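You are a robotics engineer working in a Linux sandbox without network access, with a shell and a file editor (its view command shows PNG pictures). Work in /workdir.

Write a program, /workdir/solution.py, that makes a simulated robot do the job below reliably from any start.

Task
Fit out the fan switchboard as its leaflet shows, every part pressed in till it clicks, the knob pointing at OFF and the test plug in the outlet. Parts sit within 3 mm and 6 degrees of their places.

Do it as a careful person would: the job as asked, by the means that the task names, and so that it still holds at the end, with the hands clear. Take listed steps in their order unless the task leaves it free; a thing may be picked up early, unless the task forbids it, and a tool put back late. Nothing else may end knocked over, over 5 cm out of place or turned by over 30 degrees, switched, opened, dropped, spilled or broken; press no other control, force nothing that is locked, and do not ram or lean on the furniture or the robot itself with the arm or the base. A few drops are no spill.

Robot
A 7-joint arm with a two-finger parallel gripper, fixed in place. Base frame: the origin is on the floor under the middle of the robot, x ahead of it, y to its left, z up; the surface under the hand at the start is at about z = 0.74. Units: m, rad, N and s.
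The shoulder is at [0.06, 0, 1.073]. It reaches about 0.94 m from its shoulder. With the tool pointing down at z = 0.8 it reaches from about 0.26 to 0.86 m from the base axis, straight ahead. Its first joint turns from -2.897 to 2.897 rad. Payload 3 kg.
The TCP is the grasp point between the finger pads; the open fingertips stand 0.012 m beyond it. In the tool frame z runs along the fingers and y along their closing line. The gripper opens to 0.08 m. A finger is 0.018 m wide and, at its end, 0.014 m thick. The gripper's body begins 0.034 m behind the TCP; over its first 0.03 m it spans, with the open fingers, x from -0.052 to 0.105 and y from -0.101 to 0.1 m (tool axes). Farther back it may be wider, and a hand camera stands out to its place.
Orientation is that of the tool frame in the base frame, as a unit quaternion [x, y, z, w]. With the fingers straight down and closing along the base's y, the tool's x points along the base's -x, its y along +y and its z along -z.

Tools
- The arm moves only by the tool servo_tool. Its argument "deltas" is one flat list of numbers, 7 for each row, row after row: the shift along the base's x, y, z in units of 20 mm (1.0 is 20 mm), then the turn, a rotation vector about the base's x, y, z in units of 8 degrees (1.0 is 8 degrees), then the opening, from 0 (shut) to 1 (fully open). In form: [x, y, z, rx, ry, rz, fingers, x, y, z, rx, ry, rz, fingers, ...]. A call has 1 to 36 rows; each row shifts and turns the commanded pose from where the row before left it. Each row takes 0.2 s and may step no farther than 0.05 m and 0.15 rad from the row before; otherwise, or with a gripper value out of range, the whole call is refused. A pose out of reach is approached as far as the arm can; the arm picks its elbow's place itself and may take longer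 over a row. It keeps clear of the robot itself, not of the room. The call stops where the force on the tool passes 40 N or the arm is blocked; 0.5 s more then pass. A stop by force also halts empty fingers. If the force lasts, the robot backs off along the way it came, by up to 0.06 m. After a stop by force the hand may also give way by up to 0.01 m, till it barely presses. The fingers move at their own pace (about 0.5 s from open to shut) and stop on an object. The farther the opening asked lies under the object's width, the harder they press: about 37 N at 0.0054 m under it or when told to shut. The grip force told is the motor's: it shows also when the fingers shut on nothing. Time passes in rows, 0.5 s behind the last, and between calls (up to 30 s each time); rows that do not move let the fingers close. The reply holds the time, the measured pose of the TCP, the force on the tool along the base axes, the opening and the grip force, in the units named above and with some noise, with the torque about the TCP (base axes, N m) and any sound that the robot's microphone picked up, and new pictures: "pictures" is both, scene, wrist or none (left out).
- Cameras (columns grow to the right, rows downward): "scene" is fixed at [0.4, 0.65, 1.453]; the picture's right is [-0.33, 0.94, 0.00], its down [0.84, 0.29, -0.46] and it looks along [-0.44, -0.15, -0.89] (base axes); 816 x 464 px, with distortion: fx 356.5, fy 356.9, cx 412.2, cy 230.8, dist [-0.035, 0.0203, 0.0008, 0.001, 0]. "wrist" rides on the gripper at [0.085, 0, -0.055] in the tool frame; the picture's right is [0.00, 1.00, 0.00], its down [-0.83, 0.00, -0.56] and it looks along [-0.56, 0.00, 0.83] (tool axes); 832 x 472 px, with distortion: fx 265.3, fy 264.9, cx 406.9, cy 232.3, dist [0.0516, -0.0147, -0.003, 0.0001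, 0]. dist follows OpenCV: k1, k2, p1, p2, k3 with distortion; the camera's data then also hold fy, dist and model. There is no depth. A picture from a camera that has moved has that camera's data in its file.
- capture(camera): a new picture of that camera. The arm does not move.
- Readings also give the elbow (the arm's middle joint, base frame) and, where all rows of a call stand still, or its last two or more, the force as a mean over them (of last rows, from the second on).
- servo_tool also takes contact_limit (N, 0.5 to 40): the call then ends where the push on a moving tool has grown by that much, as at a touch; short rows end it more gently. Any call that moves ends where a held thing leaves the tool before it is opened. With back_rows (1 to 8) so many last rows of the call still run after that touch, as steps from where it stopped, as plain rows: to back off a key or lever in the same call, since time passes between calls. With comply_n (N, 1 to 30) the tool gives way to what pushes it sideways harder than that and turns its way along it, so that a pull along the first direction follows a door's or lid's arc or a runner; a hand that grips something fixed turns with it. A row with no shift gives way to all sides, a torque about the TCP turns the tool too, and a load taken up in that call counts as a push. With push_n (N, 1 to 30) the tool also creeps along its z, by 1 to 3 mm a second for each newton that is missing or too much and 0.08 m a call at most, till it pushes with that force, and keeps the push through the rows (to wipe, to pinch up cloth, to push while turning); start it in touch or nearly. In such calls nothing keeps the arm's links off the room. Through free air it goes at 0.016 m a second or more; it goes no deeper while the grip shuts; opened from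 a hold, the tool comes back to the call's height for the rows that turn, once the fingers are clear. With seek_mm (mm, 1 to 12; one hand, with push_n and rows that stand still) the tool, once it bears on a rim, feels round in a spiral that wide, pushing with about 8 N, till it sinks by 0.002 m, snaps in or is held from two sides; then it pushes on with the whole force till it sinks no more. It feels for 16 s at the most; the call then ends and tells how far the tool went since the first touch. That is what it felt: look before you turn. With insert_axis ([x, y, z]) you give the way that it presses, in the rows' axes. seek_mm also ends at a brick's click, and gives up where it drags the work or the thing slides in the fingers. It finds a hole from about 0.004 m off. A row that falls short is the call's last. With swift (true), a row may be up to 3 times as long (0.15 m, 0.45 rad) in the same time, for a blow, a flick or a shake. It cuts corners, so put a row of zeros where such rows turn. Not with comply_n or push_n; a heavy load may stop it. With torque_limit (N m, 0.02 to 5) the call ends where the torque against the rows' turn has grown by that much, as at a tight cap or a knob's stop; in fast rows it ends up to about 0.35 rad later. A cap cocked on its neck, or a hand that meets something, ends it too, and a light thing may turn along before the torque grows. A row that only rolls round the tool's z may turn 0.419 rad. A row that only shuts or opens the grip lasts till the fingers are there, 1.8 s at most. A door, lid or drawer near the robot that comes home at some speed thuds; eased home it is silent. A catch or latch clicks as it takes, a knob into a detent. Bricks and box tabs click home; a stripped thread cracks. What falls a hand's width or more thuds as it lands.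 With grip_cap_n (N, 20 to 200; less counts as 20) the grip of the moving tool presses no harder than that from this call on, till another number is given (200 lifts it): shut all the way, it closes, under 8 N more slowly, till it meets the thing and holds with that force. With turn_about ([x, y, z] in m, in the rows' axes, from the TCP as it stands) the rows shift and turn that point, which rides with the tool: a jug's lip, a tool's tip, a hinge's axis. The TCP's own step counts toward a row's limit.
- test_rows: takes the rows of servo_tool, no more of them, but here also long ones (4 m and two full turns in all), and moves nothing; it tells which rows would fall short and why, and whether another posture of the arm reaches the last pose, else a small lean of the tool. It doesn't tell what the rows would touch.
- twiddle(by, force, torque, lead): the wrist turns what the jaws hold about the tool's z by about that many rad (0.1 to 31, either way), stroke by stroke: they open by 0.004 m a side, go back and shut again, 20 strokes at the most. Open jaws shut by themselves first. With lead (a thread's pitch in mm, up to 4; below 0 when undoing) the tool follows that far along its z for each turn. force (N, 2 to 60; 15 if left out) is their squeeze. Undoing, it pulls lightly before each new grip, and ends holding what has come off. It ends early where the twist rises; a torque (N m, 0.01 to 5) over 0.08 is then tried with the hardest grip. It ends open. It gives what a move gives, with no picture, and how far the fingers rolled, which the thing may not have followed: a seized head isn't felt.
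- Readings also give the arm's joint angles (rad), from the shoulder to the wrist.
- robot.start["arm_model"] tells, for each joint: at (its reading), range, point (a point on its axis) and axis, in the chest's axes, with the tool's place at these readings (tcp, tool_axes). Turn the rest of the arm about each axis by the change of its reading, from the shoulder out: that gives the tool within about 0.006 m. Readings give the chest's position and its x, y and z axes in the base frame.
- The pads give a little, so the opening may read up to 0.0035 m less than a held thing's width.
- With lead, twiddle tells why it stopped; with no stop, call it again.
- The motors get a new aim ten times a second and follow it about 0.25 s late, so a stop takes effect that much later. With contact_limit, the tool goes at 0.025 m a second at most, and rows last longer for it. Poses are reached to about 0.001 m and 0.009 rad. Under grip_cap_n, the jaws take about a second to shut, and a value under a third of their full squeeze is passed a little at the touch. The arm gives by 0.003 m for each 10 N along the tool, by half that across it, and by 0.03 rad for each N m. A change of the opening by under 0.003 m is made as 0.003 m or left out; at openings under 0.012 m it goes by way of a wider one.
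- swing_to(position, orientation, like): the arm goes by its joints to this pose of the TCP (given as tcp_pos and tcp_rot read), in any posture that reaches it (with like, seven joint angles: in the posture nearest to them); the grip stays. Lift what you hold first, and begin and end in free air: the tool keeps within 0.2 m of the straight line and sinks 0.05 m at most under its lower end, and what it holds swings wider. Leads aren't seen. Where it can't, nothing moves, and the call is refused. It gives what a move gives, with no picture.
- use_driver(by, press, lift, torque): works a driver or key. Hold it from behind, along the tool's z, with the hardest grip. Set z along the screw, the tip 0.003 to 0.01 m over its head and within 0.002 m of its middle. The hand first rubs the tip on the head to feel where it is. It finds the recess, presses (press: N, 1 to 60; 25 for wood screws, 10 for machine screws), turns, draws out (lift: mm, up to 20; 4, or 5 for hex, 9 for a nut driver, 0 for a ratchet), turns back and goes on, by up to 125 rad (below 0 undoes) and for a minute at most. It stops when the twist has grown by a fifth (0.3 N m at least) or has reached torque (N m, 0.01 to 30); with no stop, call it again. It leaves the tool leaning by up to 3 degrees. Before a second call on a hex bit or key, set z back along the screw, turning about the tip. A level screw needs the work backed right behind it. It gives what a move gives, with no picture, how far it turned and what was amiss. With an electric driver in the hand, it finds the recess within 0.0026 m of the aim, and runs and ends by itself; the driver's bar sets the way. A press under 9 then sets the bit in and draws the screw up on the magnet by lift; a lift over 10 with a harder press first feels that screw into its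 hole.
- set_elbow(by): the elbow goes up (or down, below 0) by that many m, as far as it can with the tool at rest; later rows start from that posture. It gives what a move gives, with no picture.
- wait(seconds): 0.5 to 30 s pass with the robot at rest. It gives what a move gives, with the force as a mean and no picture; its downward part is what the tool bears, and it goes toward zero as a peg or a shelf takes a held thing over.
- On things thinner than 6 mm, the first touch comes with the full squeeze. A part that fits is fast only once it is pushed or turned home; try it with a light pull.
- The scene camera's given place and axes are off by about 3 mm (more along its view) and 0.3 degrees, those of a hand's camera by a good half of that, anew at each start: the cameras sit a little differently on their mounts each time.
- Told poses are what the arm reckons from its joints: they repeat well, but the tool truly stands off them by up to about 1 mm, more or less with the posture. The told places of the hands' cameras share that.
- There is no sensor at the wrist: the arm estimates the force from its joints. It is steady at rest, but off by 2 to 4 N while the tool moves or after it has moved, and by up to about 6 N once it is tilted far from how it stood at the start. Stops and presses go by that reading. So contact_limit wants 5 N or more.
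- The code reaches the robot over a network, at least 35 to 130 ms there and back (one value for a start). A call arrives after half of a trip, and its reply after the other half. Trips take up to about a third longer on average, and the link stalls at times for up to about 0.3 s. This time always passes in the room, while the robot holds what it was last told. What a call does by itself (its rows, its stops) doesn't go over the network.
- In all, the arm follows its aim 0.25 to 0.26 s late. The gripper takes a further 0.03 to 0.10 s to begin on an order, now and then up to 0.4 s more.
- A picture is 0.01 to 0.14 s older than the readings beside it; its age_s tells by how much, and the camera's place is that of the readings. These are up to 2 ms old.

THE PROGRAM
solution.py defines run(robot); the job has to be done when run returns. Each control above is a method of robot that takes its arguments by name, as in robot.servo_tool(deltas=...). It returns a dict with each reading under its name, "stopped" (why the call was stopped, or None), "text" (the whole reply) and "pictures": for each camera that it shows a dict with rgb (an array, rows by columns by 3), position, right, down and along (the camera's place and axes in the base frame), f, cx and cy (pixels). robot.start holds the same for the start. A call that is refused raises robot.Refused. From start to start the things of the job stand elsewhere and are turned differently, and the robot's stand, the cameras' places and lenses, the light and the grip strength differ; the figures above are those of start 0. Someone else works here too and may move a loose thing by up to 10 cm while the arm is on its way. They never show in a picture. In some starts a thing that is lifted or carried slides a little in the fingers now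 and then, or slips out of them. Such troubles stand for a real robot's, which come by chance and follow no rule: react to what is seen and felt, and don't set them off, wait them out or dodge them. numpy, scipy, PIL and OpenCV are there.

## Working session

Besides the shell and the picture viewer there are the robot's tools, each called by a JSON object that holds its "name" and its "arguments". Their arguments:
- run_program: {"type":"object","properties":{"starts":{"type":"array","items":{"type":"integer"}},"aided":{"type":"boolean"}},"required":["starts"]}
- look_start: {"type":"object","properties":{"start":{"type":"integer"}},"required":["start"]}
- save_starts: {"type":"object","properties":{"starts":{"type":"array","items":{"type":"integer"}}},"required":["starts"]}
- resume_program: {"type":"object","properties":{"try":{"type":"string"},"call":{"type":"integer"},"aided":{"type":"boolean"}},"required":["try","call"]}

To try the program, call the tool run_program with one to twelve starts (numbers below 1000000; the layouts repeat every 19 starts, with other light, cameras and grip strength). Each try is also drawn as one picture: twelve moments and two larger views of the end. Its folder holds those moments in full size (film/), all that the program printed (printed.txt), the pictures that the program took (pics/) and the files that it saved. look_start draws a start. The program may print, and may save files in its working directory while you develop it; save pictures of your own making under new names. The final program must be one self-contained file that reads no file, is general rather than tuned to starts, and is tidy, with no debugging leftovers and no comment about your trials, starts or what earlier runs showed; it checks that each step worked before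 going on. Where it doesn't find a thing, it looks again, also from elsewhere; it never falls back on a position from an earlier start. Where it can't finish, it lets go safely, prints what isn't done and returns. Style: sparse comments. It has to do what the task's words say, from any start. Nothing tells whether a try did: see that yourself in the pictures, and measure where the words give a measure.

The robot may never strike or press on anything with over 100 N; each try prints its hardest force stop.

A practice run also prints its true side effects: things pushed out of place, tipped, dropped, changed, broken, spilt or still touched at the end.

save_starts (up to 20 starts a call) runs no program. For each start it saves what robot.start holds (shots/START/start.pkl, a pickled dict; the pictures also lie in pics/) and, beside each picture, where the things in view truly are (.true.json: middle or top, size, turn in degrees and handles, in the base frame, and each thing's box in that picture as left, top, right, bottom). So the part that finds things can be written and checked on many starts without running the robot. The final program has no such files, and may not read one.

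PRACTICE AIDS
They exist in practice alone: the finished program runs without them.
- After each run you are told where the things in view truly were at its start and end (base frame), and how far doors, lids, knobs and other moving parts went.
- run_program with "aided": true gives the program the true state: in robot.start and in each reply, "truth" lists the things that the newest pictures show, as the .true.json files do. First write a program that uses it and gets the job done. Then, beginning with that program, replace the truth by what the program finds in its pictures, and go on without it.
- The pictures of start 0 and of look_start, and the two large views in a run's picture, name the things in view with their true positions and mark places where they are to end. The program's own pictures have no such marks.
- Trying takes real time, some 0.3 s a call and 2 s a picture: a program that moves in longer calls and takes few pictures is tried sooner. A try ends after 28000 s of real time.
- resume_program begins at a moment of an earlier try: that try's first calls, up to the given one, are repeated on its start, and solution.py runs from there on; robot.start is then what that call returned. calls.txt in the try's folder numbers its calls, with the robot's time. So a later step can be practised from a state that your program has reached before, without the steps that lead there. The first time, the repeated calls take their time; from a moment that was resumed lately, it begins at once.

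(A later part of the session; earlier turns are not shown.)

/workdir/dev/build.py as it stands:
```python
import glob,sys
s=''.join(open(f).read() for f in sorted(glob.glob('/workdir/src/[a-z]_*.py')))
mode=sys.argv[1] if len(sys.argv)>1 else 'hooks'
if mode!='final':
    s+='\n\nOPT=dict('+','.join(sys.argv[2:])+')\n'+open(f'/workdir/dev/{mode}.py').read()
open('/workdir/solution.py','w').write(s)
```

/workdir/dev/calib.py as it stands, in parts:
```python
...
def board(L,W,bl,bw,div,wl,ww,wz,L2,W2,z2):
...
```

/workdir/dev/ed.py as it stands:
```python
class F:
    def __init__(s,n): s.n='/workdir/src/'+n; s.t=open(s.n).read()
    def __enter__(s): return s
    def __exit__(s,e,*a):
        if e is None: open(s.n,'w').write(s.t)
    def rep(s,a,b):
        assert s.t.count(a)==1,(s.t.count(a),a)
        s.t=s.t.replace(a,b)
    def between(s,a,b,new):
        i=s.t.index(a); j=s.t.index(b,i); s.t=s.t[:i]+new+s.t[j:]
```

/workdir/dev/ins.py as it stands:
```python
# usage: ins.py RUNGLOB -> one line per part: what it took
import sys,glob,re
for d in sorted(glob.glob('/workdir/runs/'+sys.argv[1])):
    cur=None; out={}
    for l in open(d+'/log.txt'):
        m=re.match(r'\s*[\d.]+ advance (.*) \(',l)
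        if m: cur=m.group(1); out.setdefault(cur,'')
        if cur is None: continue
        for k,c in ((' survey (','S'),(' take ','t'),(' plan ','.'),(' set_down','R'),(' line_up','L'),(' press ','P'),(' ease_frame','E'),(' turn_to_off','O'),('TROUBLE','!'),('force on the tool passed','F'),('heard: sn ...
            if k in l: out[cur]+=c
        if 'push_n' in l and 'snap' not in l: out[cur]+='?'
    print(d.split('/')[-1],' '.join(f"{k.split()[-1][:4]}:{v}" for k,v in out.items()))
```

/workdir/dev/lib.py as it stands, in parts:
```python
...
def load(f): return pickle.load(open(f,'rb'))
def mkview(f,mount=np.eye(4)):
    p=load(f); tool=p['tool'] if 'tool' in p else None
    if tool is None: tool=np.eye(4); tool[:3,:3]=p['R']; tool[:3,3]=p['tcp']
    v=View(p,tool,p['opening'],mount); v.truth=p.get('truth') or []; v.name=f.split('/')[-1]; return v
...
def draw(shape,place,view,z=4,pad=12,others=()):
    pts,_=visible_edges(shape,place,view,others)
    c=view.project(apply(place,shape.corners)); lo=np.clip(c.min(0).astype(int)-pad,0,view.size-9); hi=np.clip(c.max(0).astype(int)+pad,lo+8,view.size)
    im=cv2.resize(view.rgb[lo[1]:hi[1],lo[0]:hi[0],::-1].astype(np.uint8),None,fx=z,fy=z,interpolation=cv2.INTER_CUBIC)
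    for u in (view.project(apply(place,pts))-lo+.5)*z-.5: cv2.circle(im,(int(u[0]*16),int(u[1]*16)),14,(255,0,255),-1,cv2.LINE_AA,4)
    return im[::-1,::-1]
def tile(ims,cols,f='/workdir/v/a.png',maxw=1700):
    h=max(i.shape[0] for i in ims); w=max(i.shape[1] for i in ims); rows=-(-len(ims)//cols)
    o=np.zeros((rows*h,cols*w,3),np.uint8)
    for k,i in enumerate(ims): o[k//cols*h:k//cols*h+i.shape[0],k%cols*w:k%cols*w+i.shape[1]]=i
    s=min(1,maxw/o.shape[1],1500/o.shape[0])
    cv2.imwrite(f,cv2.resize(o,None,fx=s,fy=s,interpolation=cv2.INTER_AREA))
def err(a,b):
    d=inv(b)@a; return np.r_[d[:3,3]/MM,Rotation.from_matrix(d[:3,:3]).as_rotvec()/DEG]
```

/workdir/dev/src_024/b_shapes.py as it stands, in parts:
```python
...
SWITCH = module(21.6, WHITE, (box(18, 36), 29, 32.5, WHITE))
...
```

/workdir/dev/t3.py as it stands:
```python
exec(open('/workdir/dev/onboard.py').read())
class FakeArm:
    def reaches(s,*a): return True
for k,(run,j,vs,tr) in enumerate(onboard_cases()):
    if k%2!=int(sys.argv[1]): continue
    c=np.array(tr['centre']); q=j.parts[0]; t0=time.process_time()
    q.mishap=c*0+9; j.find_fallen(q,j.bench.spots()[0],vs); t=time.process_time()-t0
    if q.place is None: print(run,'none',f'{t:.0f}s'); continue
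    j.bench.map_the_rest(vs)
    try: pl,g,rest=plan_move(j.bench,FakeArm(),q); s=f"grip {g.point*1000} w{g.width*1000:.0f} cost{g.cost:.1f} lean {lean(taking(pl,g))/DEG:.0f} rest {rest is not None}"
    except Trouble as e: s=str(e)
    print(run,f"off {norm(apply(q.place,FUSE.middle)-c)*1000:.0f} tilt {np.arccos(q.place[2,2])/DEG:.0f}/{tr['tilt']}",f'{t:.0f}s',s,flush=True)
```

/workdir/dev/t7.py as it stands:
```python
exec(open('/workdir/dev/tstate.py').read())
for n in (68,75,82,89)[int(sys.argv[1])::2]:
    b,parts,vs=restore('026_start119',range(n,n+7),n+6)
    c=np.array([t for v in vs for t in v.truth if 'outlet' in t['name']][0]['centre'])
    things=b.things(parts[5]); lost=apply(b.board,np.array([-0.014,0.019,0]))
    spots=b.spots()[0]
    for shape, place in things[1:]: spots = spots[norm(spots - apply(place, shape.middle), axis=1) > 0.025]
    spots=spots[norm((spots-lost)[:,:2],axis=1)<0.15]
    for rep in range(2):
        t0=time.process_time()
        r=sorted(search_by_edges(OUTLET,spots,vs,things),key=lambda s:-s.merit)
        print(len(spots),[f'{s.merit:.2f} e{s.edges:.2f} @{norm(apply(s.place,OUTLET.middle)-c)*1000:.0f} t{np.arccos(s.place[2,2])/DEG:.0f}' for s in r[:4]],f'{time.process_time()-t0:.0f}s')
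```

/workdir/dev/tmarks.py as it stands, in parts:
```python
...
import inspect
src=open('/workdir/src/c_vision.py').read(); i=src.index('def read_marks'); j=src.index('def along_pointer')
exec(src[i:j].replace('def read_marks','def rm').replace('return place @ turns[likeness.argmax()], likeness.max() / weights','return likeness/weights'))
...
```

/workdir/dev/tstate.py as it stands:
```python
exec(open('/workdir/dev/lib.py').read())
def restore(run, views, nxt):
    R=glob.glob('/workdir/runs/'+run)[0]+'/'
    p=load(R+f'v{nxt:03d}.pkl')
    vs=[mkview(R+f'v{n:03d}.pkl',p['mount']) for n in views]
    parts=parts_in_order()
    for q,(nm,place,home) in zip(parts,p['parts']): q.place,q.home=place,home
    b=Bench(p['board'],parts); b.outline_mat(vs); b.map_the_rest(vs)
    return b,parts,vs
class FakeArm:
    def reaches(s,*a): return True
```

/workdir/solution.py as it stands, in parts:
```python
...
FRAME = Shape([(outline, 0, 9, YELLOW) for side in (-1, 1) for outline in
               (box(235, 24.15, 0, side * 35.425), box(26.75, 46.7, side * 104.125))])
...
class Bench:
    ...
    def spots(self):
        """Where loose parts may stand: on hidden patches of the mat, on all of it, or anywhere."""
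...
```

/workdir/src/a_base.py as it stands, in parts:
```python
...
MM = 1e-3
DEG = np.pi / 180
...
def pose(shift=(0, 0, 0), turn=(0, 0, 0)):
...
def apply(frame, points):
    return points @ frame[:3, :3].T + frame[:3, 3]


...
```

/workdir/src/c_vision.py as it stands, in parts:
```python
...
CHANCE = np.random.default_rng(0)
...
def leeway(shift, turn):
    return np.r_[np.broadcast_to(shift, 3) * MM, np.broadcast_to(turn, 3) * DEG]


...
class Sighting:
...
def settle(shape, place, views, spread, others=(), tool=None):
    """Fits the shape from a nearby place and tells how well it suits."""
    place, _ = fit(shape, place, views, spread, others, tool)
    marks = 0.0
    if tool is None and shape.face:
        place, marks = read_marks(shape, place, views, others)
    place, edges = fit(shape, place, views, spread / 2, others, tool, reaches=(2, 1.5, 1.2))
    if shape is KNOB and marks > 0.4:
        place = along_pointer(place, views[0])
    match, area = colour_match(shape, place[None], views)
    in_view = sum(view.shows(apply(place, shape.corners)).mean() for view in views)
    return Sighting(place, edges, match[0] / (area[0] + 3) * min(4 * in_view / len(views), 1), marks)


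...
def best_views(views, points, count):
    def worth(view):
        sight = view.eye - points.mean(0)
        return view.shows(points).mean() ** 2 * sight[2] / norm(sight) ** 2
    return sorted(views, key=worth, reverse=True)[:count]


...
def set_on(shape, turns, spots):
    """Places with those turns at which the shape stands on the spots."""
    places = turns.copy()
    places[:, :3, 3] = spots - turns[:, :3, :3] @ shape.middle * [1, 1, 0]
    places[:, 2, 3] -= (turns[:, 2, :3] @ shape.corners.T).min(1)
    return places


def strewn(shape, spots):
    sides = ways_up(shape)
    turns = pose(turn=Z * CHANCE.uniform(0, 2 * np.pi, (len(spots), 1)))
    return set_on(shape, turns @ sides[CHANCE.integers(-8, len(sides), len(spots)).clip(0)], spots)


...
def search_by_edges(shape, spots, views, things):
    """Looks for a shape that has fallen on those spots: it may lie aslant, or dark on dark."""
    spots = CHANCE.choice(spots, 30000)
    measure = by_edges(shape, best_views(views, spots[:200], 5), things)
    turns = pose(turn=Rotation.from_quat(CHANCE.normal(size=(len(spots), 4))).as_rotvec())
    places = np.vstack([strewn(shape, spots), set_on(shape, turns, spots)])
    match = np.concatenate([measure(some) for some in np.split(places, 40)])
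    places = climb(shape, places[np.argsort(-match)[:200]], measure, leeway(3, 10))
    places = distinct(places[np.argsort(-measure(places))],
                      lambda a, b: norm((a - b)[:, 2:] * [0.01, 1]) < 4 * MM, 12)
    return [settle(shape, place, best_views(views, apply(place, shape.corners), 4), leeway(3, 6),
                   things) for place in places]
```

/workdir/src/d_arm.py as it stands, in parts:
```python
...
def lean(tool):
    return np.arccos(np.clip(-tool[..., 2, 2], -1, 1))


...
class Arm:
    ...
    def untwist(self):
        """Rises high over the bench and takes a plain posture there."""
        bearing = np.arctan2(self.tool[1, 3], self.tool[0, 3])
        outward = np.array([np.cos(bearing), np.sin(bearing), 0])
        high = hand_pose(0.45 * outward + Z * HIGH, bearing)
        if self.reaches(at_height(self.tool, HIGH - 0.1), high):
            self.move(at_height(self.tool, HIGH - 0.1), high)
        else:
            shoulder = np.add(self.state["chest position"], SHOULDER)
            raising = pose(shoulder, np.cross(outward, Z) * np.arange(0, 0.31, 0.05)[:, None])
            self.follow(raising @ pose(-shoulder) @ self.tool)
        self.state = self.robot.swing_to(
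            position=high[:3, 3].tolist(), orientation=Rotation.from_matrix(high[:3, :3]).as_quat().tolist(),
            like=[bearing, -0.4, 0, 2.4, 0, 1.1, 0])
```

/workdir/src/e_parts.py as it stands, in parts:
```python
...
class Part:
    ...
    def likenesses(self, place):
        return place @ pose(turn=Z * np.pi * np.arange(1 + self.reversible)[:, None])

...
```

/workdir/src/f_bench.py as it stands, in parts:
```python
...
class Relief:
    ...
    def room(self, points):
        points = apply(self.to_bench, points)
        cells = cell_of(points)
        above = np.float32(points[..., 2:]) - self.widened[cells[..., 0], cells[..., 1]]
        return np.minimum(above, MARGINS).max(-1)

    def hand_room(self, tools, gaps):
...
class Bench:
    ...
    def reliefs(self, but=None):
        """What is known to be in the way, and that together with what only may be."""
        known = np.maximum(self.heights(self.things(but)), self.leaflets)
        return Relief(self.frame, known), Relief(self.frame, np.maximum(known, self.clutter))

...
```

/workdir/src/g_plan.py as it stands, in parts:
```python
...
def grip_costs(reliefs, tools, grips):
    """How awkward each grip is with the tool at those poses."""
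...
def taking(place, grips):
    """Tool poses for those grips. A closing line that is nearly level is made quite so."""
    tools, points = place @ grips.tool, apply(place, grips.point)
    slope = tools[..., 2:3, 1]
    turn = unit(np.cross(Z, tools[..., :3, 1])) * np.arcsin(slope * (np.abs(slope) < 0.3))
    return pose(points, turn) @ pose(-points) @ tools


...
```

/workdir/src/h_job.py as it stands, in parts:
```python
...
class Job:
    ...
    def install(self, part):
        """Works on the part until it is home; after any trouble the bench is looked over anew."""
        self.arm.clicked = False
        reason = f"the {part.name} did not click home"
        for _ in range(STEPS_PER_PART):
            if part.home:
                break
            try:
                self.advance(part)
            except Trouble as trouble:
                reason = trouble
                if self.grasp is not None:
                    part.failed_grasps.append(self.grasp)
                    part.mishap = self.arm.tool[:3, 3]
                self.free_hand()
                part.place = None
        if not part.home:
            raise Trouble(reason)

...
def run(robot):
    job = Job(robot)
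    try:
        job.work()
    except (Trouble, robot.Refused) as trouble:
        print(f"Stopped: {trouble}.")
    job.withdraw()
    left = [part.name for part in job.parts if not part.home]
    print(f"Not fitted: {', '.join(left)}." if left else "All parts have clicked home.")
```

{"name": "run_program", "arguments": {"starts": [116,117,119,120], "aided": true}}

```text
start 116: the program ran to its end; ended at 1370 s after 633 calls; force stops 0; side effects: none; picture: runs/031_start116/film.png
truly, at the start (base frame, m): black fuse module middle [0.134, 0.399, 0.758], turned 179.0 degrees; red lamp module middle [0.232, 0.351, 0.755], turned -108.0 degrees; white switch module middle [0.085, 0.508, 0.756], turned -138.0 degrees; grey regulator module middle [0.299, 0.292, 0.759], turned -104.0 degrees; white switch module middle [0.373, 0.356, 0.756], turned -4.0 degrees; white outlet module middle [0.002, 0.535, 0.754], turned -139.0 degrees; cover frame middle [0.292, 0.614, 0.745], turned -43.0 degrees; speed knob middle [0.123, 0.652, 0.749], turned -43.0 degrees; orange test plug middle [0.447, 0.532, 0.761], turned -43.0 degrees; red t-shirt middle [0.509, 0.215, 0.757], its own corners (two of the hem, then the upper outer ends) [[0.619, 0.241, 0.757], [0.474, 0.302, 0.753], [0.348, 0.128, 0.761], [0.444, 0.095, 0.784]], the middle of its top edge [0.504, 0.154, 0.741], 36% lying open
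truly, at the end (base frame, m): black fuse module middle [0.192, 0.537, 0.78], turned 135.0 degrees; red lamp module middle [0.208, 0.521, 0.778], turned -45.0 degrees; white switch module middle [0.224, 0.505, 0.778], turned -45.0 degrees; grey regulator module middle [0.248, 0.481, 0.782], turned -45.0 degrees; white switch module middle [0.272, 0.457, 0.778], turned 135.0 degrees; white outlet module middle [0.295, 0.433, 0.777], turned -45.0 degrees; cover frame middle [0.248, 0.481, 0.785], turned -45.0 degrees; speed knob middle [0.248, 0.481, 0.8], turned -45.0 degrees; orange test plug middle [0.296, 0.434, 0.796], turned -45.0 degrees; switchboard leaflet middle [0.474, 0.734, 0.873], turned -49.0 degrees; red t-shirt middle [0.509, 0.215, 0.757], its own corners (two of the hem, then the upper outer ends) [[0.619, 0.241, 0.757], [0.474, 0.302, 0.753], [0.348, 0.128, 0.761], [0.444, 0.095, 0.784]], the middle of its top edge [0.504, 0.154, 0.741], 36% lying open; yellow scrap tray middle [-0.028, 0.658, 0.752], turned -45.0 degrees
 400.7 TROUBLE the hand finds no way to take the second switch
 955.5 TROUBLE the cover frame has turned in the fingers
1078.2 TROUBLE the cover frame is not where it was
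All parts have clicked home.
1370.2 end {'calls': 624, 'views': 155}

start 117: the program ran to its end; ended at 2447 s after 1008 calls; force stops 0; side effects: sb tester on the floor; picture: runs/031_start117/film.png
truly, at the start (base frame, m): black fuse module middle [0.373, -0.394, 0.758], turned 2.0 degrees; red lamp module middle [0.264, -0.278, 0.755], turned -60.0 degrees; white switch module middle [0.347, -0.298, 0.756], turned -146.0 degrees; grey regulator module middle [0.432, -0.448, 0.759], turned 6.0 degrees; white switch module middle [0.44, -0.162, 0.756], turned -140.0 degrees; white outlet module middle [0.548, -0.109, 0.754], turned -18.0 degrees; cover frame middle [0.641, -0.334, 0.745], turned -133.0 degrees; speed knob middle [0.732, -0.369, 0.749], turned -47.0 degrees; orange test plug middle [0.548, -0.485, 0.763], turned -4.0 degrees; red t-shirt middle [0.25, -0.545, 0.757], its own corners (two of the hem, then the upper outer ends) [[0.277, -0.654, 0.757], [0.338, -0.51, 0.753], [0.164, -0.383, 0.761], [0.13, -0.479, 0.784]], the middle of its top edge [0.189, -0.54, 0.741], 36% lying open
truly, at the end (base frame, m): black fuse module middle [0.572, -0.227, 0.78], turned -135.0 degrees; red lamp module middle [0.556, -0.243, 0.778], turned 45.0 degrees; white switch module middle [0.54, -0.259, 0.778], turned -135.0 degrees; grey regulator module middle [0.516, -0.283, 0.782], turned -135.0 degrees; white switch module middle [0.492, -0.307, 0.778], turned -135.0 degrees; white outlet module middle [0.468, -0.331, 0.777], turned -135.0 degrees; cover frame middle [0.516, -0.283, 0.785], turned -135.0 degrees; speed knob middle [0.516, -0.283, 0.8], turned -136.0 degrees; cracked impeller middle [0.823, -0.126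, 0.756], turned -135.0 degrees; switchboard leaflet middle [0.754, -0.541, 0.873], turned -135.0 degrees; yellow scrap tray middle [0.693, -0.007, 0.752], turned -135.0 degrees; white grille middle [0.81, 0.124, 0.822], turned -135.0 degrees; exhaust fan leaflet middle [1.081, -0.148, 0.873], turned -135.0 degrees
 476.8 TROUBLE the second switch is not where it was
 681.9 TROUBLE the second switch is not where it was
1352.8 TROUBLE the test plug is not to be seen
1411.0 TROUBLE the test plug is not to be seen
1468.8 TROUBLE the hand finds no way to take the test plug
1526.8 TROUBLE the test plug is not to be seen
1584.7 TROUBLE the test plug is not to be seen
1642.6 TROUBLE the test plug is not to be seen
1701.2 TROUBLE the test plug is not to be seen
1758.5 TROUBLE the test plug is not to be seen
1816.1 TROUBLE the test plug is not to be seen
1874.9 TROUBLE the test plug is not to be seen
1933.6 TROUBLE the test plug is not to be seen
1992.4 TROUBLE the hand finds no way to take the test plug
2049.9 TROUBLE the test plug is not to be seen
2108.0 TROUBLE the test plug is not to be seen
2166.1 TROUBLE the test plug is not to be seen
2225.8 TROUBLE the test plug is not to be seen
2284.9 TROUBLE the hand finds no way to take the test plug
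2380.8 TROUBLE the fingers did not get hold of the test plug
2416.0 TROUBLE the test plug is not to be seen
Stopped: the test plug is not to be seen.
Not fitted: test plug.
2446.9 end {'calls': 999, 'views': 280}

start 119: the program ran to its end; ended at 1881 s after 796 calls; force stops 0; side effects: none; picture: runs/031_start119/film.png
truly, at the start (base frame, m): black fuse module middle [0.53, 0.095, 0.758], turned -22.0 degrees; red lamp module middle [0.529, 0.325, 0.755], turned -2.0 degrees; white switch module middle [0.495, 0.177, 0.756], turned 127.0 degrees; grey regulator module middle [0.628, -0.012, 0.759], turned 82.0 degrees; white switch module middle [0.481, 0.351, 0.756], turned 158.0 degrees; white outlet module middle [0.726, 0.373, 0.754], turned -47.0 degrees; cover frame middle [0.764, 0.183, 0.745], turned -88.0 degrees; speed knob middle [0.481, 0.258, 0.749], turned 68.0 degrees; orange test plug middle [0.786, 0.013, 0.762], turned 165.0 degrees
truly, at the end (base frame, m): black fuse module middle [0.615, 0.244, 0.78], turned 90.0 degrees; red lamp module middle [0.615, 0.221, 0.777], turned -90.0 degrees; white switch module middle [0.615, 0.199, 0.778], turned 90.0 degrees; grey regulator module middle [0.615, 0.165, 0.782], turned -90.0 degrees; white switch module middle [0.615, 0.131, 0.778], turned -90.0 degrees; white outlet module middle [0.615, 0.097, 0.777], turned -90.0 degrees; cover frame middle [0.615, 0.165, 0.785], turned 90.0 degrees; speed knob middle [0.615, 0.165, 0.8], turned -90.0 degrees; orange test plug middle [0.616, 0.098, 0.796], turned -90.0 degrees; switchboard leaflet middle [0.943, 0.159, 0.873], turned -93.0 degrees; red t-shirt middle [0.612, -0.208, 0.757], its own corners (two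 of the hem, then the upper outer ends) [[0.708, -0.267, 0.757], [0.649, -0.122, 0.753], [0.437, -0.155, 0.761], [0.481, -0.247, 0.784]], the middle of its top edge [0.565, -0.248, 0.741], 36% lying open; yellow scrap tray middle [0.545, 0.485, 0.752], turned -90.0 degrees
 890.0 TROUBLE the hand finds no way to take the cover frame
 989.9 TROUBLE the fingers did not get hold of the cover frame
1060.3 TROUBLE the cover frame has turned in the fingers
1097.3 TROUBLE the hand finds no way to take the cover frame
1197.0 TROUBLE the fingers met something on the way to the cover frame
1268.9 TROUBLE the fingers did not get hold of the cover frame
1337.0 TROUBLE the fingers did not get hold of the cover frame
1365.5 TROUBLE the hand finds no way to take the cover frame
1424.9 TROUBLE the hand finds no way to take the cover frame
1483.8 TROUBLE the hand finds no way to take the cover frame
All parts have clicked home.
1880.7 end {'calls': 787, 'views': 209}

start 120: the program ran to its end; ended at 856 s after 325 calls; force stops 0; side effects: none; picture: runs/031_start120/film.png
truly, at the start (base frame, m): black fuse module middle [0.163, 0.317, 0.758], turned 137.0 degrees; red lamp module middle [0.485, 0.499, 0.755], turned 81.0 degrees; white switch module middle [0.228, 0.297, 0.756], turned -5.0 degrees; grey regulator module middle [0.282, 0.25, 0.759], turned -175.0 degrees; white switch module middle [0.142, 0.404, 0.756], turned 57.0 degrees; white outlet module middle [0.042, 0.5, 0.754], turned 125.0 degrees; cover frame middle [0.347, 0.597, 0.745], turned -34.0 degrees; speed knob middle [0.19, 0.673, 0.749], turned -73.0 degrees; orange test plug middle [0.396, 0.376, 0.761], turned 143.0 degrees; switchboard leaflet middle [0.48, 0.75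, 0.873], turned -46.0 degrees
truly, at the end (base frame, m): black fuse module middle [0.192, 0.537, 0.78], turned 135.0 degrees; red lamp module middle [0.3, 0.436, 0.787], turned -84.0 degrees; white switch module middle [0.228, 0.297, 0.756], turned -5.0 degrees; grey regulator module middle [0.282, 0.25, 0.759], turned -175.0 degrees; white switch module middle [0.142, 0.404, 0.756], turned 57.0 degrees; white outlet module middle [0.042, 0.5, 0.754], turned 125.0 degrees; cover frame middle [0.347, 0.597, 0.745], turned -34.0 degrees; speed knob middle [0.19, 0.673, 0.749], turned -73.0 degrees; orange test plug middle [0.396, 0.376, 0.761], turned 143.0 degrees; cracked impeller middle [0.09, 0.787, 0.756], turned -45.0 degrees; switchboard leaflet middle [0.48, 0.75, 0.873], turned -46.0 degrees; yellow scrap tray middle [-0.028, 0.658, 0.752], turned -45.0 degrees; exhaust fan leaflet middle [0.112, 1.046, 0.873], turned -45.0 degrees; white grille middle [-0.159, 0.774, 0.822], turned -45.0 degrees
 231.5 TROUBLE the hand finds no way to take the lamp
 289.9 TROUBLE the hand finds no way to take the lamp
 348.8 TROUBLE the hand finds no way to take the lamp
 408.7 TROUBLE the hand finds no way to take the lamp
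 467.8 TROUBLE the hand finds no way to take the lamp
 527.4 TROUBLE the hand finds no way to take the lamp
 586.7 TROUBLE the hand finds no way to take the lamp
 645.9 TROUBLE the hand finds no way to take the lamp
 697.9 UNTWIST [2.859, -0.628, -1.81, 2.328, -1.063, 1.005, -0.775]
 733.5 TROUBLE the hand finds no way to take the lamp
 766.8 TROUBLE the hand finds no way to take the lamp
 824.5 TROUBLE the hand finds no way to take the lamp
Stopped: the hand finds no way to take the lamp.
Not fitted: lamp, first switch, second switch, regulator, outlet, cover frame, knob, test plug.
 855.7 end {'calls': 323, 'views': 97}
```

```bash
cd /workdir && python3 dev/build.py final; python3 dev/ins.py '031*'
```

```text
031_start116 fuse:St.D!St.Rt...L* lamp:t.D!St.L* swit:t.D!St.L* swit:tt!St.Rt.Rt..D!St.Rt..L* regu:t.D!St.Rt..L* outl:t.D!St.L* fram:t.D!St.L!St.LE!St.LP* knob:t.D!St.L* plug:t.Rt.D!St.L*
031_start117 fuse:St.D!St.Rt..L* lamp:t.D!St.L* swit:t.D!St.L* swit:St.Rt.!St.Rt.Rt.D!St.Rt.!St.Rt...L* regu:t.D!St.Rt...L* outl:t.D!St.Rt.L* fram:t.D!St..LEP* knob:t.Rt.D!St.L* plug:t.~D!S!S!Stt!S!S!S!S!S!S!S!S!Stt!S!S!S!S!Stt!St.!S!
031_start119 fuse:St.D!St.L* lamp:t.D!St.L* swit:t.D!St.L* swit:t.D!St.Rt...Rt..L* regu:t.D!St.L* outl:t.D!St.Rt...Rt...L* fram:t.D!Stt!St.!St.L!Stt!St.!St.!St.!Stt!Stt!Stt!St..LP* knob:t.D!St.L* plug:t.Rt.D!St.Rt...Rt..L*
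031_start120 fuse:St.D!St.L* lamp:t.Rt.D!Stt!Stt!Stt!Stt!Stt!Stt!Stt!Stt!SUtt!Stt!Stt!
```

```bash
cd /workdir && awk '$1>195 && $1<232' runs/031_start120/log.txt | grep -vE "^ *[0-9.]+ +#" | cut -c1-160 | grep -E "view|lamp|reach" | head -24; echo; awk '$1>395 && $1<401' runs/031_start116/log.txt | cut -c1-200 | tail -9; echo; grep -B4 "TROUBLE the second switch is not where" runs/031_start117/log.txt | cut -c1-200
```

```text
 201.7    DROPPED lamp [ 54.1  26.2  88.1 174.1 -44.    0.3]
 201.7 advance lamp (call 88)
 206.2   view 23
 211.0   view 24
 214.8   view 25
 218.2   view 26
 222.6   view 27
 226.0   view 28
 231.5   view 29
 231.5    lamp [ 69.1  15.5  -3.9  20.7 -49.5 124.5]
 231.5 advance lamp (call 109)
 231.5 take lamp (call 109)
 231.5 TROUBLE the hand finds no way to take the lamp
 231.5 advance lamp (call 109)

 399.7 inspect first switch (call 174)
 400.7    #175 n2 {'pictures': 'wrist'} [ -36.8    0.2   60.3 -179.9    0.1   -0.5] miss [-0.1 -0.2  0.1  0.   0.   0. ] F [-1.4, 1.5, 2.4] op 49.0 q [-0.1  0.1  0.5 -1.1] 
 400.7   view 45
 400.7   track [-34.    0.4 -17.8  -0.3   0.8  -0.2] moved [-0.3  0.4  0.2 -0.3  0.8 -0.2] e0.73 c0.91 m0.00
 400.7  seen first switch click [-0.3  0.4  0.2 -0.3  0.8 -0.2]
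 400.7 advance second switch (call 175)
 400.7 take second switch (call 175)
 400.7 TROUBLE the hand finds no way to take the second switch
 400.7 free_hand (call 175)

 475.8    #205 n10  [  62.9 -115.5   35.8   41.7 -157.3    6.8] miss [ 1.  -0.3  0.9  0.2 -0.2  0.1] F [-1.3, -1.4, -0.4] op 34.3 q [-1.1  1.1  0.9  0.3] 
 476.8    #206 n2 {'pictures': 'wrist'} [  62.9 -115.6   36.1   41.6 -157.3    6.9] miss [ 0.2 -0.1 -0.3 -0.   0.   0.1] F [-1.5, -1.3, -0.4] op 34.3 q [-1.1  1.1  0.9  0.3] 
 476.8   view 54
 476.8   track [  30.9 -134.8  -13.7   58.6  103.8   81.7] moved [ -1.1  -8.7 -10.2  -4.4   1.2  -0.2] e0.42 c0.46 m0.00
 476.8 TROUBLE the second switch is not where it was
--
 680.9    #294 n27  [ -13.5 -125.2   27.1  -38.7  145.    10.3] miss [-0.2 -1.2 -0.4  0.2 -0.2 -0. ] F [0.5, 1.2, 0.6] op 58.1 q [-1.2  1.2  0.6  0.9] 
 681.9    #295 n2 {'pictures': 'wrist'} [ -13.4 -125.    27.1  -39.   145.    10.4] miss [-0.1  0.1  0.1 -0.1  0.1 -0.1] F [0.2, 1.1, 0.6] op 58.1 q [-1.2  1.2  0.6  0.9] 
 681.9   view 76
 681.9   track [  19.2 -102.4  -14.8  107.3   25.7 -114.6] moved [-14.7  -2.3  -8.1   2.1  -4.3   0.8] e0.27 c0.14 m0.00
 681.9 TROUBLE the second switch is not where it was
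```

```bash
cd /workdir && cat > dev/t8.py <<'EOF'
exec(open('/workdir/dev/tstate.py').read())
def why(b,q):
    rel=b.reliefs(but=q); g=q.grips
    for pl in q.likenesses(q.place)[:1]:
        T=taking(pl,g); c=grip_costs(rel,T,g); room=rel[0].hand_room(T,g.gap); lr=rel[1].hand_room(T,g.gap)
        ok=(lean(T)<63*DEG)&(np.abs(T[:,2,1])<0.5)
        for i in np.argsort(-(room-1*~ok))[:5]: print('  ',g.point[i]*1000,f'w{g.width[i]*1000:.0f} room {room[i]*1000:.1f} {lr[i]*1000:.1f} lean {lean(T[i])/DEG:.0f} slope {T[i,2,1]:.2f} cost {c[i]:.1f}',ok[i])
        print(' finite',np.isfinite(c).sum(),'ok',ok.sum(), (inv(b.board)@pl)[2,:3])
ims=[]
b,parts,vs=restore('031_start120',range(23,30),30); q=parts[1]; q.place=b.board@pose(np.array([69.1,15.5,-3.9])*MM,np.array([20.7,-49.5,124.5])*DEG); why(b,q)
ims+=[draw(q.shape,q.place,v,pad=25) for v in best_views(vs,apply(q.place,q.shape.corners),2)]
import re
ns=[int(m) for m in re.findall(r'view (\d+)',open('/workdir/runs/031_start116/log.txt').read().split('advance second switch')[0].rsplit(' survey (',1)[1])][:7]
b,parts,vs=restore('031_start116',ns,46); q=parts[3]; p=load('/workdir/runs/031_start116/v045.pkl'); q.place=p['parts'][3][1]; print(err(q.place,b.board)); why(b,q)
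for n in (54,76):
    p=load(f'/workdir/runs/031_start117/v{n:03d}.pkl'); v=mkview(f'/workdir/runs/031_start117/v{n:03d}.pkl',p['mount']); pl=p['parts'][3][1]
    print([(t['name'],apply(inv(p['board']),np.array(t['centre']))*1000,t['tilt']) for t in v.truth if 'switch mod' in t['name']],apply(inv(p['board'])@pl,SWITCH.middle)*1000)
    ims.append(draw(SWITCH,pl,v,z=2,pad=50))
tile(ims,4)
EOF
OMP_NUM_THREADS=1 python3 dev/t8.py
```

```text
   [ 0.  0. 25.] w21 room 0.9 0.9 lean 30 slope 0.49 cost inf True
   [ 0.  0. 25.] w21 room 0.9 0.9 lean 30 slope -0.49 cost inf True
   [  0.  -14.5  23.5] w20 room 0.8 0.8 lean 30 slope 0.49 cost inf True
   [  0.  -14.5  23.5] w20 room 0.8 0.8 lean 30 slope -0.49 cost inf True
   [ 0.  0. 25.] w21 room -0.4 -0.4 lean 32 slope -0.49 cost inf True
 finite 0 ok 164 [ 0.5  -0.47  0.73]
[236.11 266.91 -19.16 -90.9   -5.65  -2.84]
   [  0.  -14.5   7. ] w21 room -12.0 -14.3 lean 44 slope -0.00 cost inf True
   [  0.  -14.5   7. ] w21 room -12.0 -21.5 lean 59 slope 0.00 cost inf True
   [  0.  -14.5   7. ] w21 room -12.0 -12.0 lean 44 slope 0.00 cost inf True
   [  0.  -14.5   7. ] w21 room -16.0 -16.0 lean 29 slope -0.00 cost inf True
   [  0.  -14.5   7. ] w21 room -27.3 -27.3 lean 29 slope 0.00 cost inf True
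 finite 0 ok 106 [ 0.09 -1.   -0.02]
[('white switch module', array([-34.15,   0.09,  -0.51]), 0), ('white switch module', array([  47.36, -124.95,  -16.45]), 82)] [  54.55 -119.93  -13.56]
[('white switch module', array([-34.17,   0.12,  -1.39]), 0), ('white switch module', array([   1.16, -115.87,  -28.34]), 87)] [  -0.73 -116.52  -29.62]
```

View /workdir/v/a.png

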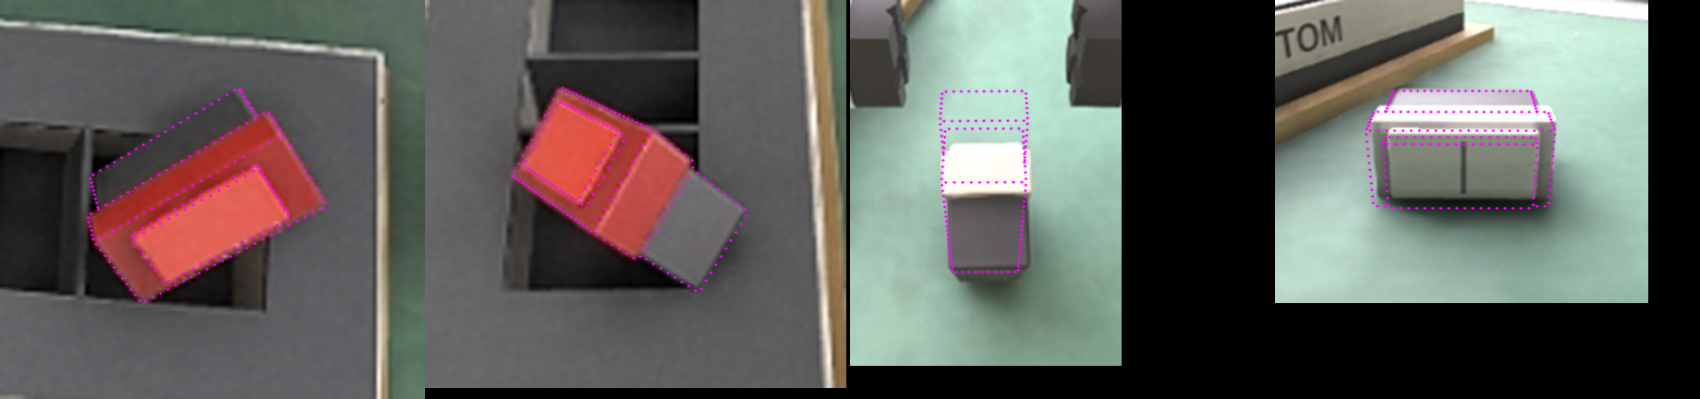

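```bash
cd /workdir && cat > /tmp/e.py <<'EOF'
exec(open('/workdir/dev/ed.py').read())
with F('g_plan.py') as f:
    f.rep('''"""Tool poses for those grips. A closing line that is nearly level is made quite so."""''','''"""Tool poses for those grips, more level than the part, which the fingers will square up."""''')
    f.rep("np.arcsin(slope * (np.abs(slope) < 0.3))","np.arcsin(slope.clip(-0.3, 0.3))")
with F('c_vision.py') as f:
    f.rep("    return Sighting(place, edges, match[0] / (area[0] + 3) * min(4 * in_view / len(views), 1), marks)","    colour = max(match[0], 0) / (area[0] + 3) * min(4 * in_view / len(views), 1)\n    return Sighting(place, edges, colour, marks)")
EOF
python3 /tmp/e.py; OMP_NUM_THREADS=1 python3 dev/t8.py | head -6; awk '$1>850 && $1<1600' runs/031_start119/log.txt | grep -E "cover frame \[|cover frame None|plan|TROUBLE|track|no reach|op (0|[1-2]).* *$" | grep -v "#" | cut -c1-170 | head -48
```

```text
   [  0.  -14.5  23.5] w20 room 9.1 9.1 lean 12 slope -0.21 cost 2.2 True
   [  0.  -14.5  23.5] w20 room 9.1 9.1 lean 12 slope 0.21 cost 2.2 True
   [ 0.  0. 25.] w21 room 9.0 9.0 lean 12 slope -0.21 cost 1.1 True
   [ 0.  0. 25.] w21 room 9.0 9.0 lean 12 slope 0.21 cost 1.1 True
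   [ 0.  0. 25.] w21 room 8.3 8.3 lean 12 slope -0.21 cost 0.8 True
 finite 66 ok 180 [ 0.5  -0.47  0.73]
 860.4    DROPPED cover frame [ 41.6 -25.3  83.2 162.   77.9   0.5]
 860.4 TROUBLE practice drop
 890.0    cover frame [-17.1  63.8   9.8 153.1 -49.6   7.5]
 890.0 TROUBLE the hand finds no way to take the cover frame
 949.4    cover frame [-14.7  58.8   1.6 -19.4  -5.4 -35.5]
 949.4  plan cover frame grip [-104.1    0.   -16.5    0.     0.   -90. ] gap 40 rest None 0.1s
 985.9   track [-15.6  59.4   1.5 -19.8  -5.  -35.4] moved [-1.  -0.   0.1 -0.4  0.3  0.2] e0.65 c0.64 m0.00
 989.9 TROUBLE the fingers did not get hold of the cover frame
1017.4    cover frame [ -0.5  57.7   1.3  -6.7  25.8 140.7]
1017.4  plan cover frame grip [   0.    35.4  -16.5   -0.    -0.  -180. ] gap 37 rest None 0.1s
1051.4   track [ -1.4  57.5   0.9 -19.7  -5.1 -37. ] moved [-0.7 -0.5 -0.4  0.3  0.1  0. ] e0.69 c0.70 m0.00
1060.3   track [-1.   1.1 30.7  0.1  0.5 -1.5] moved [  1.1  -0.2  10.  -16.1  -0.1   1.5] e0.38 c0.70 m0.00
1060.3 TROUBLE the cover frame has turned in the fingers
1097.3   track [-0.8 -0.3  1.2 -1.4 -0.8 -0.2] moved [-0.8 -0.3  1.2 -1.4 -0.8 -0.2] e0.44 c0.07 m0.00
1097.3    cover frame [-11.7  71.1   7.6  59.5 161.8 -28.2]
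1097.3 TROUBLE the hand finds no way to take the cover frame
1159.0   track [ 0.   0.4 -1.5 -3.2 -0.2 -0.1] moved [ 0.   0.4 -1.5 -3.2 -0.2 -0.1] e0.41 c0.04 m0.00
1159.0    cover frame [ -2.6  60.5   1.5 -19.1  -5.4 -39.9]
1159.0  plan cover frame grip [-104.1    0.   -16.5    0.     0.    90. ] gap 40 rest None 0.1s
1193.6   track [ -3.9  60.    0.7 -19.4  -5.1 -40. ] moved [-0.9 -1.  -1.  -0.4  0.2 -0. ] e0.68 c0.61 m0.00
1197.0 TROUBLE the fingers met something on the way to the cover frame
1228.2   track [ 0.8 -0.  -1.6 -0.8 -0.9  0.2] moved [ 0.8 -0.  -1.6 -0.8 -0.9  0.2] e0.43 c0.06 m0.00
1228.2    cover frame [ -3.4  59.6   1.5 -19.5  -5.4 -38.7]
1228.2  plan cover frame grip [-104.1    0.   -16.5    0.     0.   -90. ] gap 40 rest None 0.1s
1264.8   track [ -3.4  59.9   1.  -19.4  -5.3 -38.6] moved [-0.2  0.3 -0.3 -0.   0.1  0.1] e0.68 c0.56 m0.00
1268.9 TROUBLE the fingers did not get hold of the cover frame
1296.7   track [-0.  -0.2  0.3  0.1 -1.3  0.1] moved [-0.  -0.2  0.3  0.1 -1.3  0.1] e0.48 c0.05 m0.00
1296.7    cover frame [ 27.2  55.    5.7 -12.   14.8 130. ]
1296.7  plan cover frame grip [-104.1    0.   -16.5    0.     0.   -90. ] gap 40 rest None 0.1s
1333.1   track [ 27.   55.2   5.4 -12.2  -9.7 -48.6] moved [-0.3 -0.  -0.3 -0.   0.2  0.2] e0.60 c0.47 m0.00
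1337.0 TROUBLE the fingers did not get hold of the cover frame
1365.5   track [-0.2  0.4  0.2 -0.5 -1.4  0.1] moved [-0.2  0.4  0.2 -0.5 -1.4  0.1] e0.43 c0.04 m0.00
1365.5    cover frame [ 25.   59.5  13.3  70.4 154.2 -17.9]
1365.5 TROUBLE the hand finds no way to take the cover frame
1424.9   track [  2.2  -0.2 -11.3  -1.2  -4.7   0.5] moved [  2.2  -0.2 -11.3  -1.2  -4.7   0.5] e0.53 c0.11 m0.00
1424.9    cover frame [ 26.5  57.4  14.3 152.3 -69.5  14.2]
1424.9 TROUBLE the hand finds no way to take the cover frame
1483.8   track [-0.4  0.2  0.2 -0.3 -1.1  0.1] moved [-0.4  0.2  0.2 -0.3 -1.1  0.1] e0.37 c0.06 m0.00
1483.8    cover frame [ 26.7  57.2  14.4  70.4 154.1 -18. ]
1483.8 TROUBLE the hand finds no way to take the cover frame
1542.2   track [-0.6 -0.2  0.9  0.1 -1.1 -0. ] moved [-0.6 -0.2  0.9  0.1 -1.1 -0. ] e0.38 c0.05 m0.00
1542.2    cover frame [  9.8  74.5  -0.6 -12.3 -10.  -48.8]
1542.2  plan cover frame grip [   0.    35.4  -16.5   -0.    -0.  -180. ] gap 37 rest None 0.1s
1576.6   track [ -3.5  88.7  -5.2 -11.6  -9.8 -48.8] moved [-19.9  -0.6   0.1   0.5   0.4   0. ] e0.75 c0.86 m0.00
1576.6  plan cover frame grip [   0.    35.4  -16.5   -0.    -0.  -180. ] gap 37 rest None 0.1s
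1579.4   track [ -4.3  89.7  -6.2 -11.6 -10.2 -48.8] moved [-1.5  0.2 -0.7  0.2 -0.3  0. ] e0.84 c0.92 m0.00
1588.6   track [-0.9  1.2 31.1 -0.6 -0.1 -0.7] moved [ 0.5  0.2  3.5 -6.3 -0.   0.6] e0.66 c0.92 m0.00
1594.8   track [-0.6  0.3  2.5  0.9 -0.6 -0. ] moved [-0.6  0.3  0.5  0.9 -0.6 -0. ] e0.92 c0.89 m0.00
```

```bash
cd /workdir && cat > /tmp/e.py <<'EOF'
exec(open('/workdir/dev/ed.py').read())
with F('c_vision.py') as f:
    f.rep('''    turns = pose(turn=Rotation.from_quat(CHANCE.normal(size=(len(spots), 4))).as_rotvec())
    places = np.vstack([strewn(shape, spots), set_on(shape, turns, spots)])
''','''    flat, tilts = strewn(shape, spots), pose(turn=CHANCE.normal(size=spots.shape) * [0.6, 0.6, 0])
    places = np.vstack([flat, set_on(shape, tilts @ flat, spots)])
''')
    f.rep('''    return [settle(shape, place, best_views(views, apply(place, shape.corners), 4), leeway(3, 6),
                   things) for place in places]
''','''    return [settle(shape, place, best_views(views, apply(place, shape.corners), 4), leeway(3, 6),
                   things) for place in places if place[2, 2] > 0 or shape is not FRAME]
''')
with F('h_job.py') as f:
    f.rep("            except Trouble as trouble:\n                reason","            except (Trouble, self.arm.robot.Refused) as trouble:\n                reason")
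    f.rep("    except (Trouble, robot.Refused) as trouble:\n        print","    except Exception as trouble:\n        print")
with F('d_arm.py') as f:
    f.rep('''        self.state = self.robot.swing_to(
            position=high[:3, 3].tolist(), orientation=Rotation.from_matrix(high[:3, :3]).as_quat().tolist(),
            like=[bearing, -0.4, 0, 2.4, 0, 1.1, 0])
''','''        self.state = self.robot.swing_to(
            position=high[:3, 3].tolist(), like=[float(bearing), -0.4, 0, 2.4, 0, 1.1, 0],
            orientation=Rotation.from_matrix(high[:3, :3]).as_quat().tolist())
''')
EOF
python3 /tmp/e.py; export OMP_NUM_THREADS=1; (python3 dev/t3.py 0 & python3 dev/t3.py 1; wait) | cut -c1-36 | paste - - - ; python3 dev/t7.py 0 | cut -c1-40;  python3 dev/build.py final; awk 'length>100{print FILENAME": "FNR": "length}' src/*.py | paste - - - - ; python3 - <<'EOF'
import ast,re,collections
s=open('/workdir/solution.py').read(); t=ast.parse(s)
words=collections.Counter(re.findall(r'[A-Za-z_]\w*',s))
names=set()
for n in ast.walk(t):
    if isinstance(n,(ast.FunctionDef,ast.ClassDef)): names.add(n.name)
    if isinstance(n,ast.Name) and isinstance(n.ctx,ast.Store): names.add(n.id)
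    if isinstance(n,ast.alias): names.add(n.asname or n.name)
    if isinstance(n,ast.Attribute) and isinstance(n.ctx,ast.Store): names.add(n.attr)
print([n for n in names if words[n]<2])
for fn in ast.walk(t):
    if isinstance(fn,ast.FunctionDef):
        st={n.id for n in ast.walk(fn) if isinstance(n,ast.Name) and isinstance(n.ctx,ast.Store)}|{a.arg for a in fn.args.args}
        ld={n.id for n in ast.walk(fn) if isinstance(n,ast.Name) and isinstance(n.ctx,ast.Load)}
        if st-ld-{'_','self'}: print(fn.name,st-ld)
print(len(s.splitlines()))
EOF
```

```text
024_start100 off 2 tilt 0/0 11s grip	024_start100 off 3 tilt 0/0 11s grip	024_start102 off 2 tilt 89/89 10s gr
024_start102 off 2 tilt 88/89 10s gr	025_start104 off 2 tilt 0/0 9s grip 	025_start105 off 1 tilt 2/0 9s grip 
025_start106 off 1 tilt 41/40 10s gr	025_start107 off 1 tilt 86/87 9s gri	025_start108 off 1 tilt 1/0 9s grip 
025_start109 off 3 tilt 119/120 9s g	025_start110 off 1 tilt 0/0 9s grip 	025_start112 off 1 tilt 0/0 10s grip
025_start111 none 10s	025_start113 off 2 tilt 80/82 9s gri	025_start114 off 2 tilt 86/87 11s gr
025_start115 off 1 tilt 1/0 10s grip		
961 ['1.56 e0.71 @1 t62', '1.52 e0.67 @1
961 ['1.58 e0.72 @2 t62', '1.57 e0.71 @2
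939 ['1.58 e0.74 @2 t62', '1.55 e0.68 @2
939 ['1.56 e0.69 @2 t62', '1.56 e0.68 @2
src/c_vision.py: 139: 101	src/c_vision.py: 280: 101	src/c_vision.py: 410: 102	src/d_arm.py: 87: 103
src/e_parts.py: 93: 101	src/f_bench.py: 28: 104	src/h_job.py: 33: 103	src/h_job.py: 41: 101
src/h_job.py: 109: 102	src/h_job.py: 171: 101	src/h_job.py: 241: 101	src/h_job.py: 339: 103
['run']
rides_on_modules {'rise'}
1596
```

```bash
cd /workdir && ls && wc -l src/*.py solution.py && cat dev/build.py && awk 'length > 100 {print FILENAME": "FNR": "length}' src/*.py
```

```text
data
dev
pics
runs
shots
solution.py
src
start0
v
    64 src/a_base.py
   189 src/b_shapes.py
   431 src/c_vision.py
   136 src/d_arm.py
    98 src/e_parts.py
   157 src/f_bench.py
   110 src/g_plan.py
   411 src/h_job.py
  1596 solution.py
  3192 total
import glob,sys
s=''.join(open(f).read() for f in sorted(glob.glob('/workdir/src/[a-z]_*.py')))
mode=sys.argv[1] if len(sys.argv)>1 else 'hooks'
if mode!='final':
    s+='\n\nOPT=dict('+','.join(sys.argv[2:])+')\n'+open(f'/workdir/dev/{mode}.py').read()
open('/workdir/solution.py','w').write(s)
src/c_vision.py: 139: 101
src/c_vision.py: 280: 101
src/c_vision.py: 410: 102
src/d_arm.py: 87: 103
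src/e_parts.py: 93: 101
src/f_bench.py: 28: 104
src/h_job.py: 33: 103
src/h_job.py: 41: 101
src/h_job.py: 109: 102
src/h_job.py: 171: 101
src/h_job.py: 241: 101
src/h_job.py: 339: 103
```

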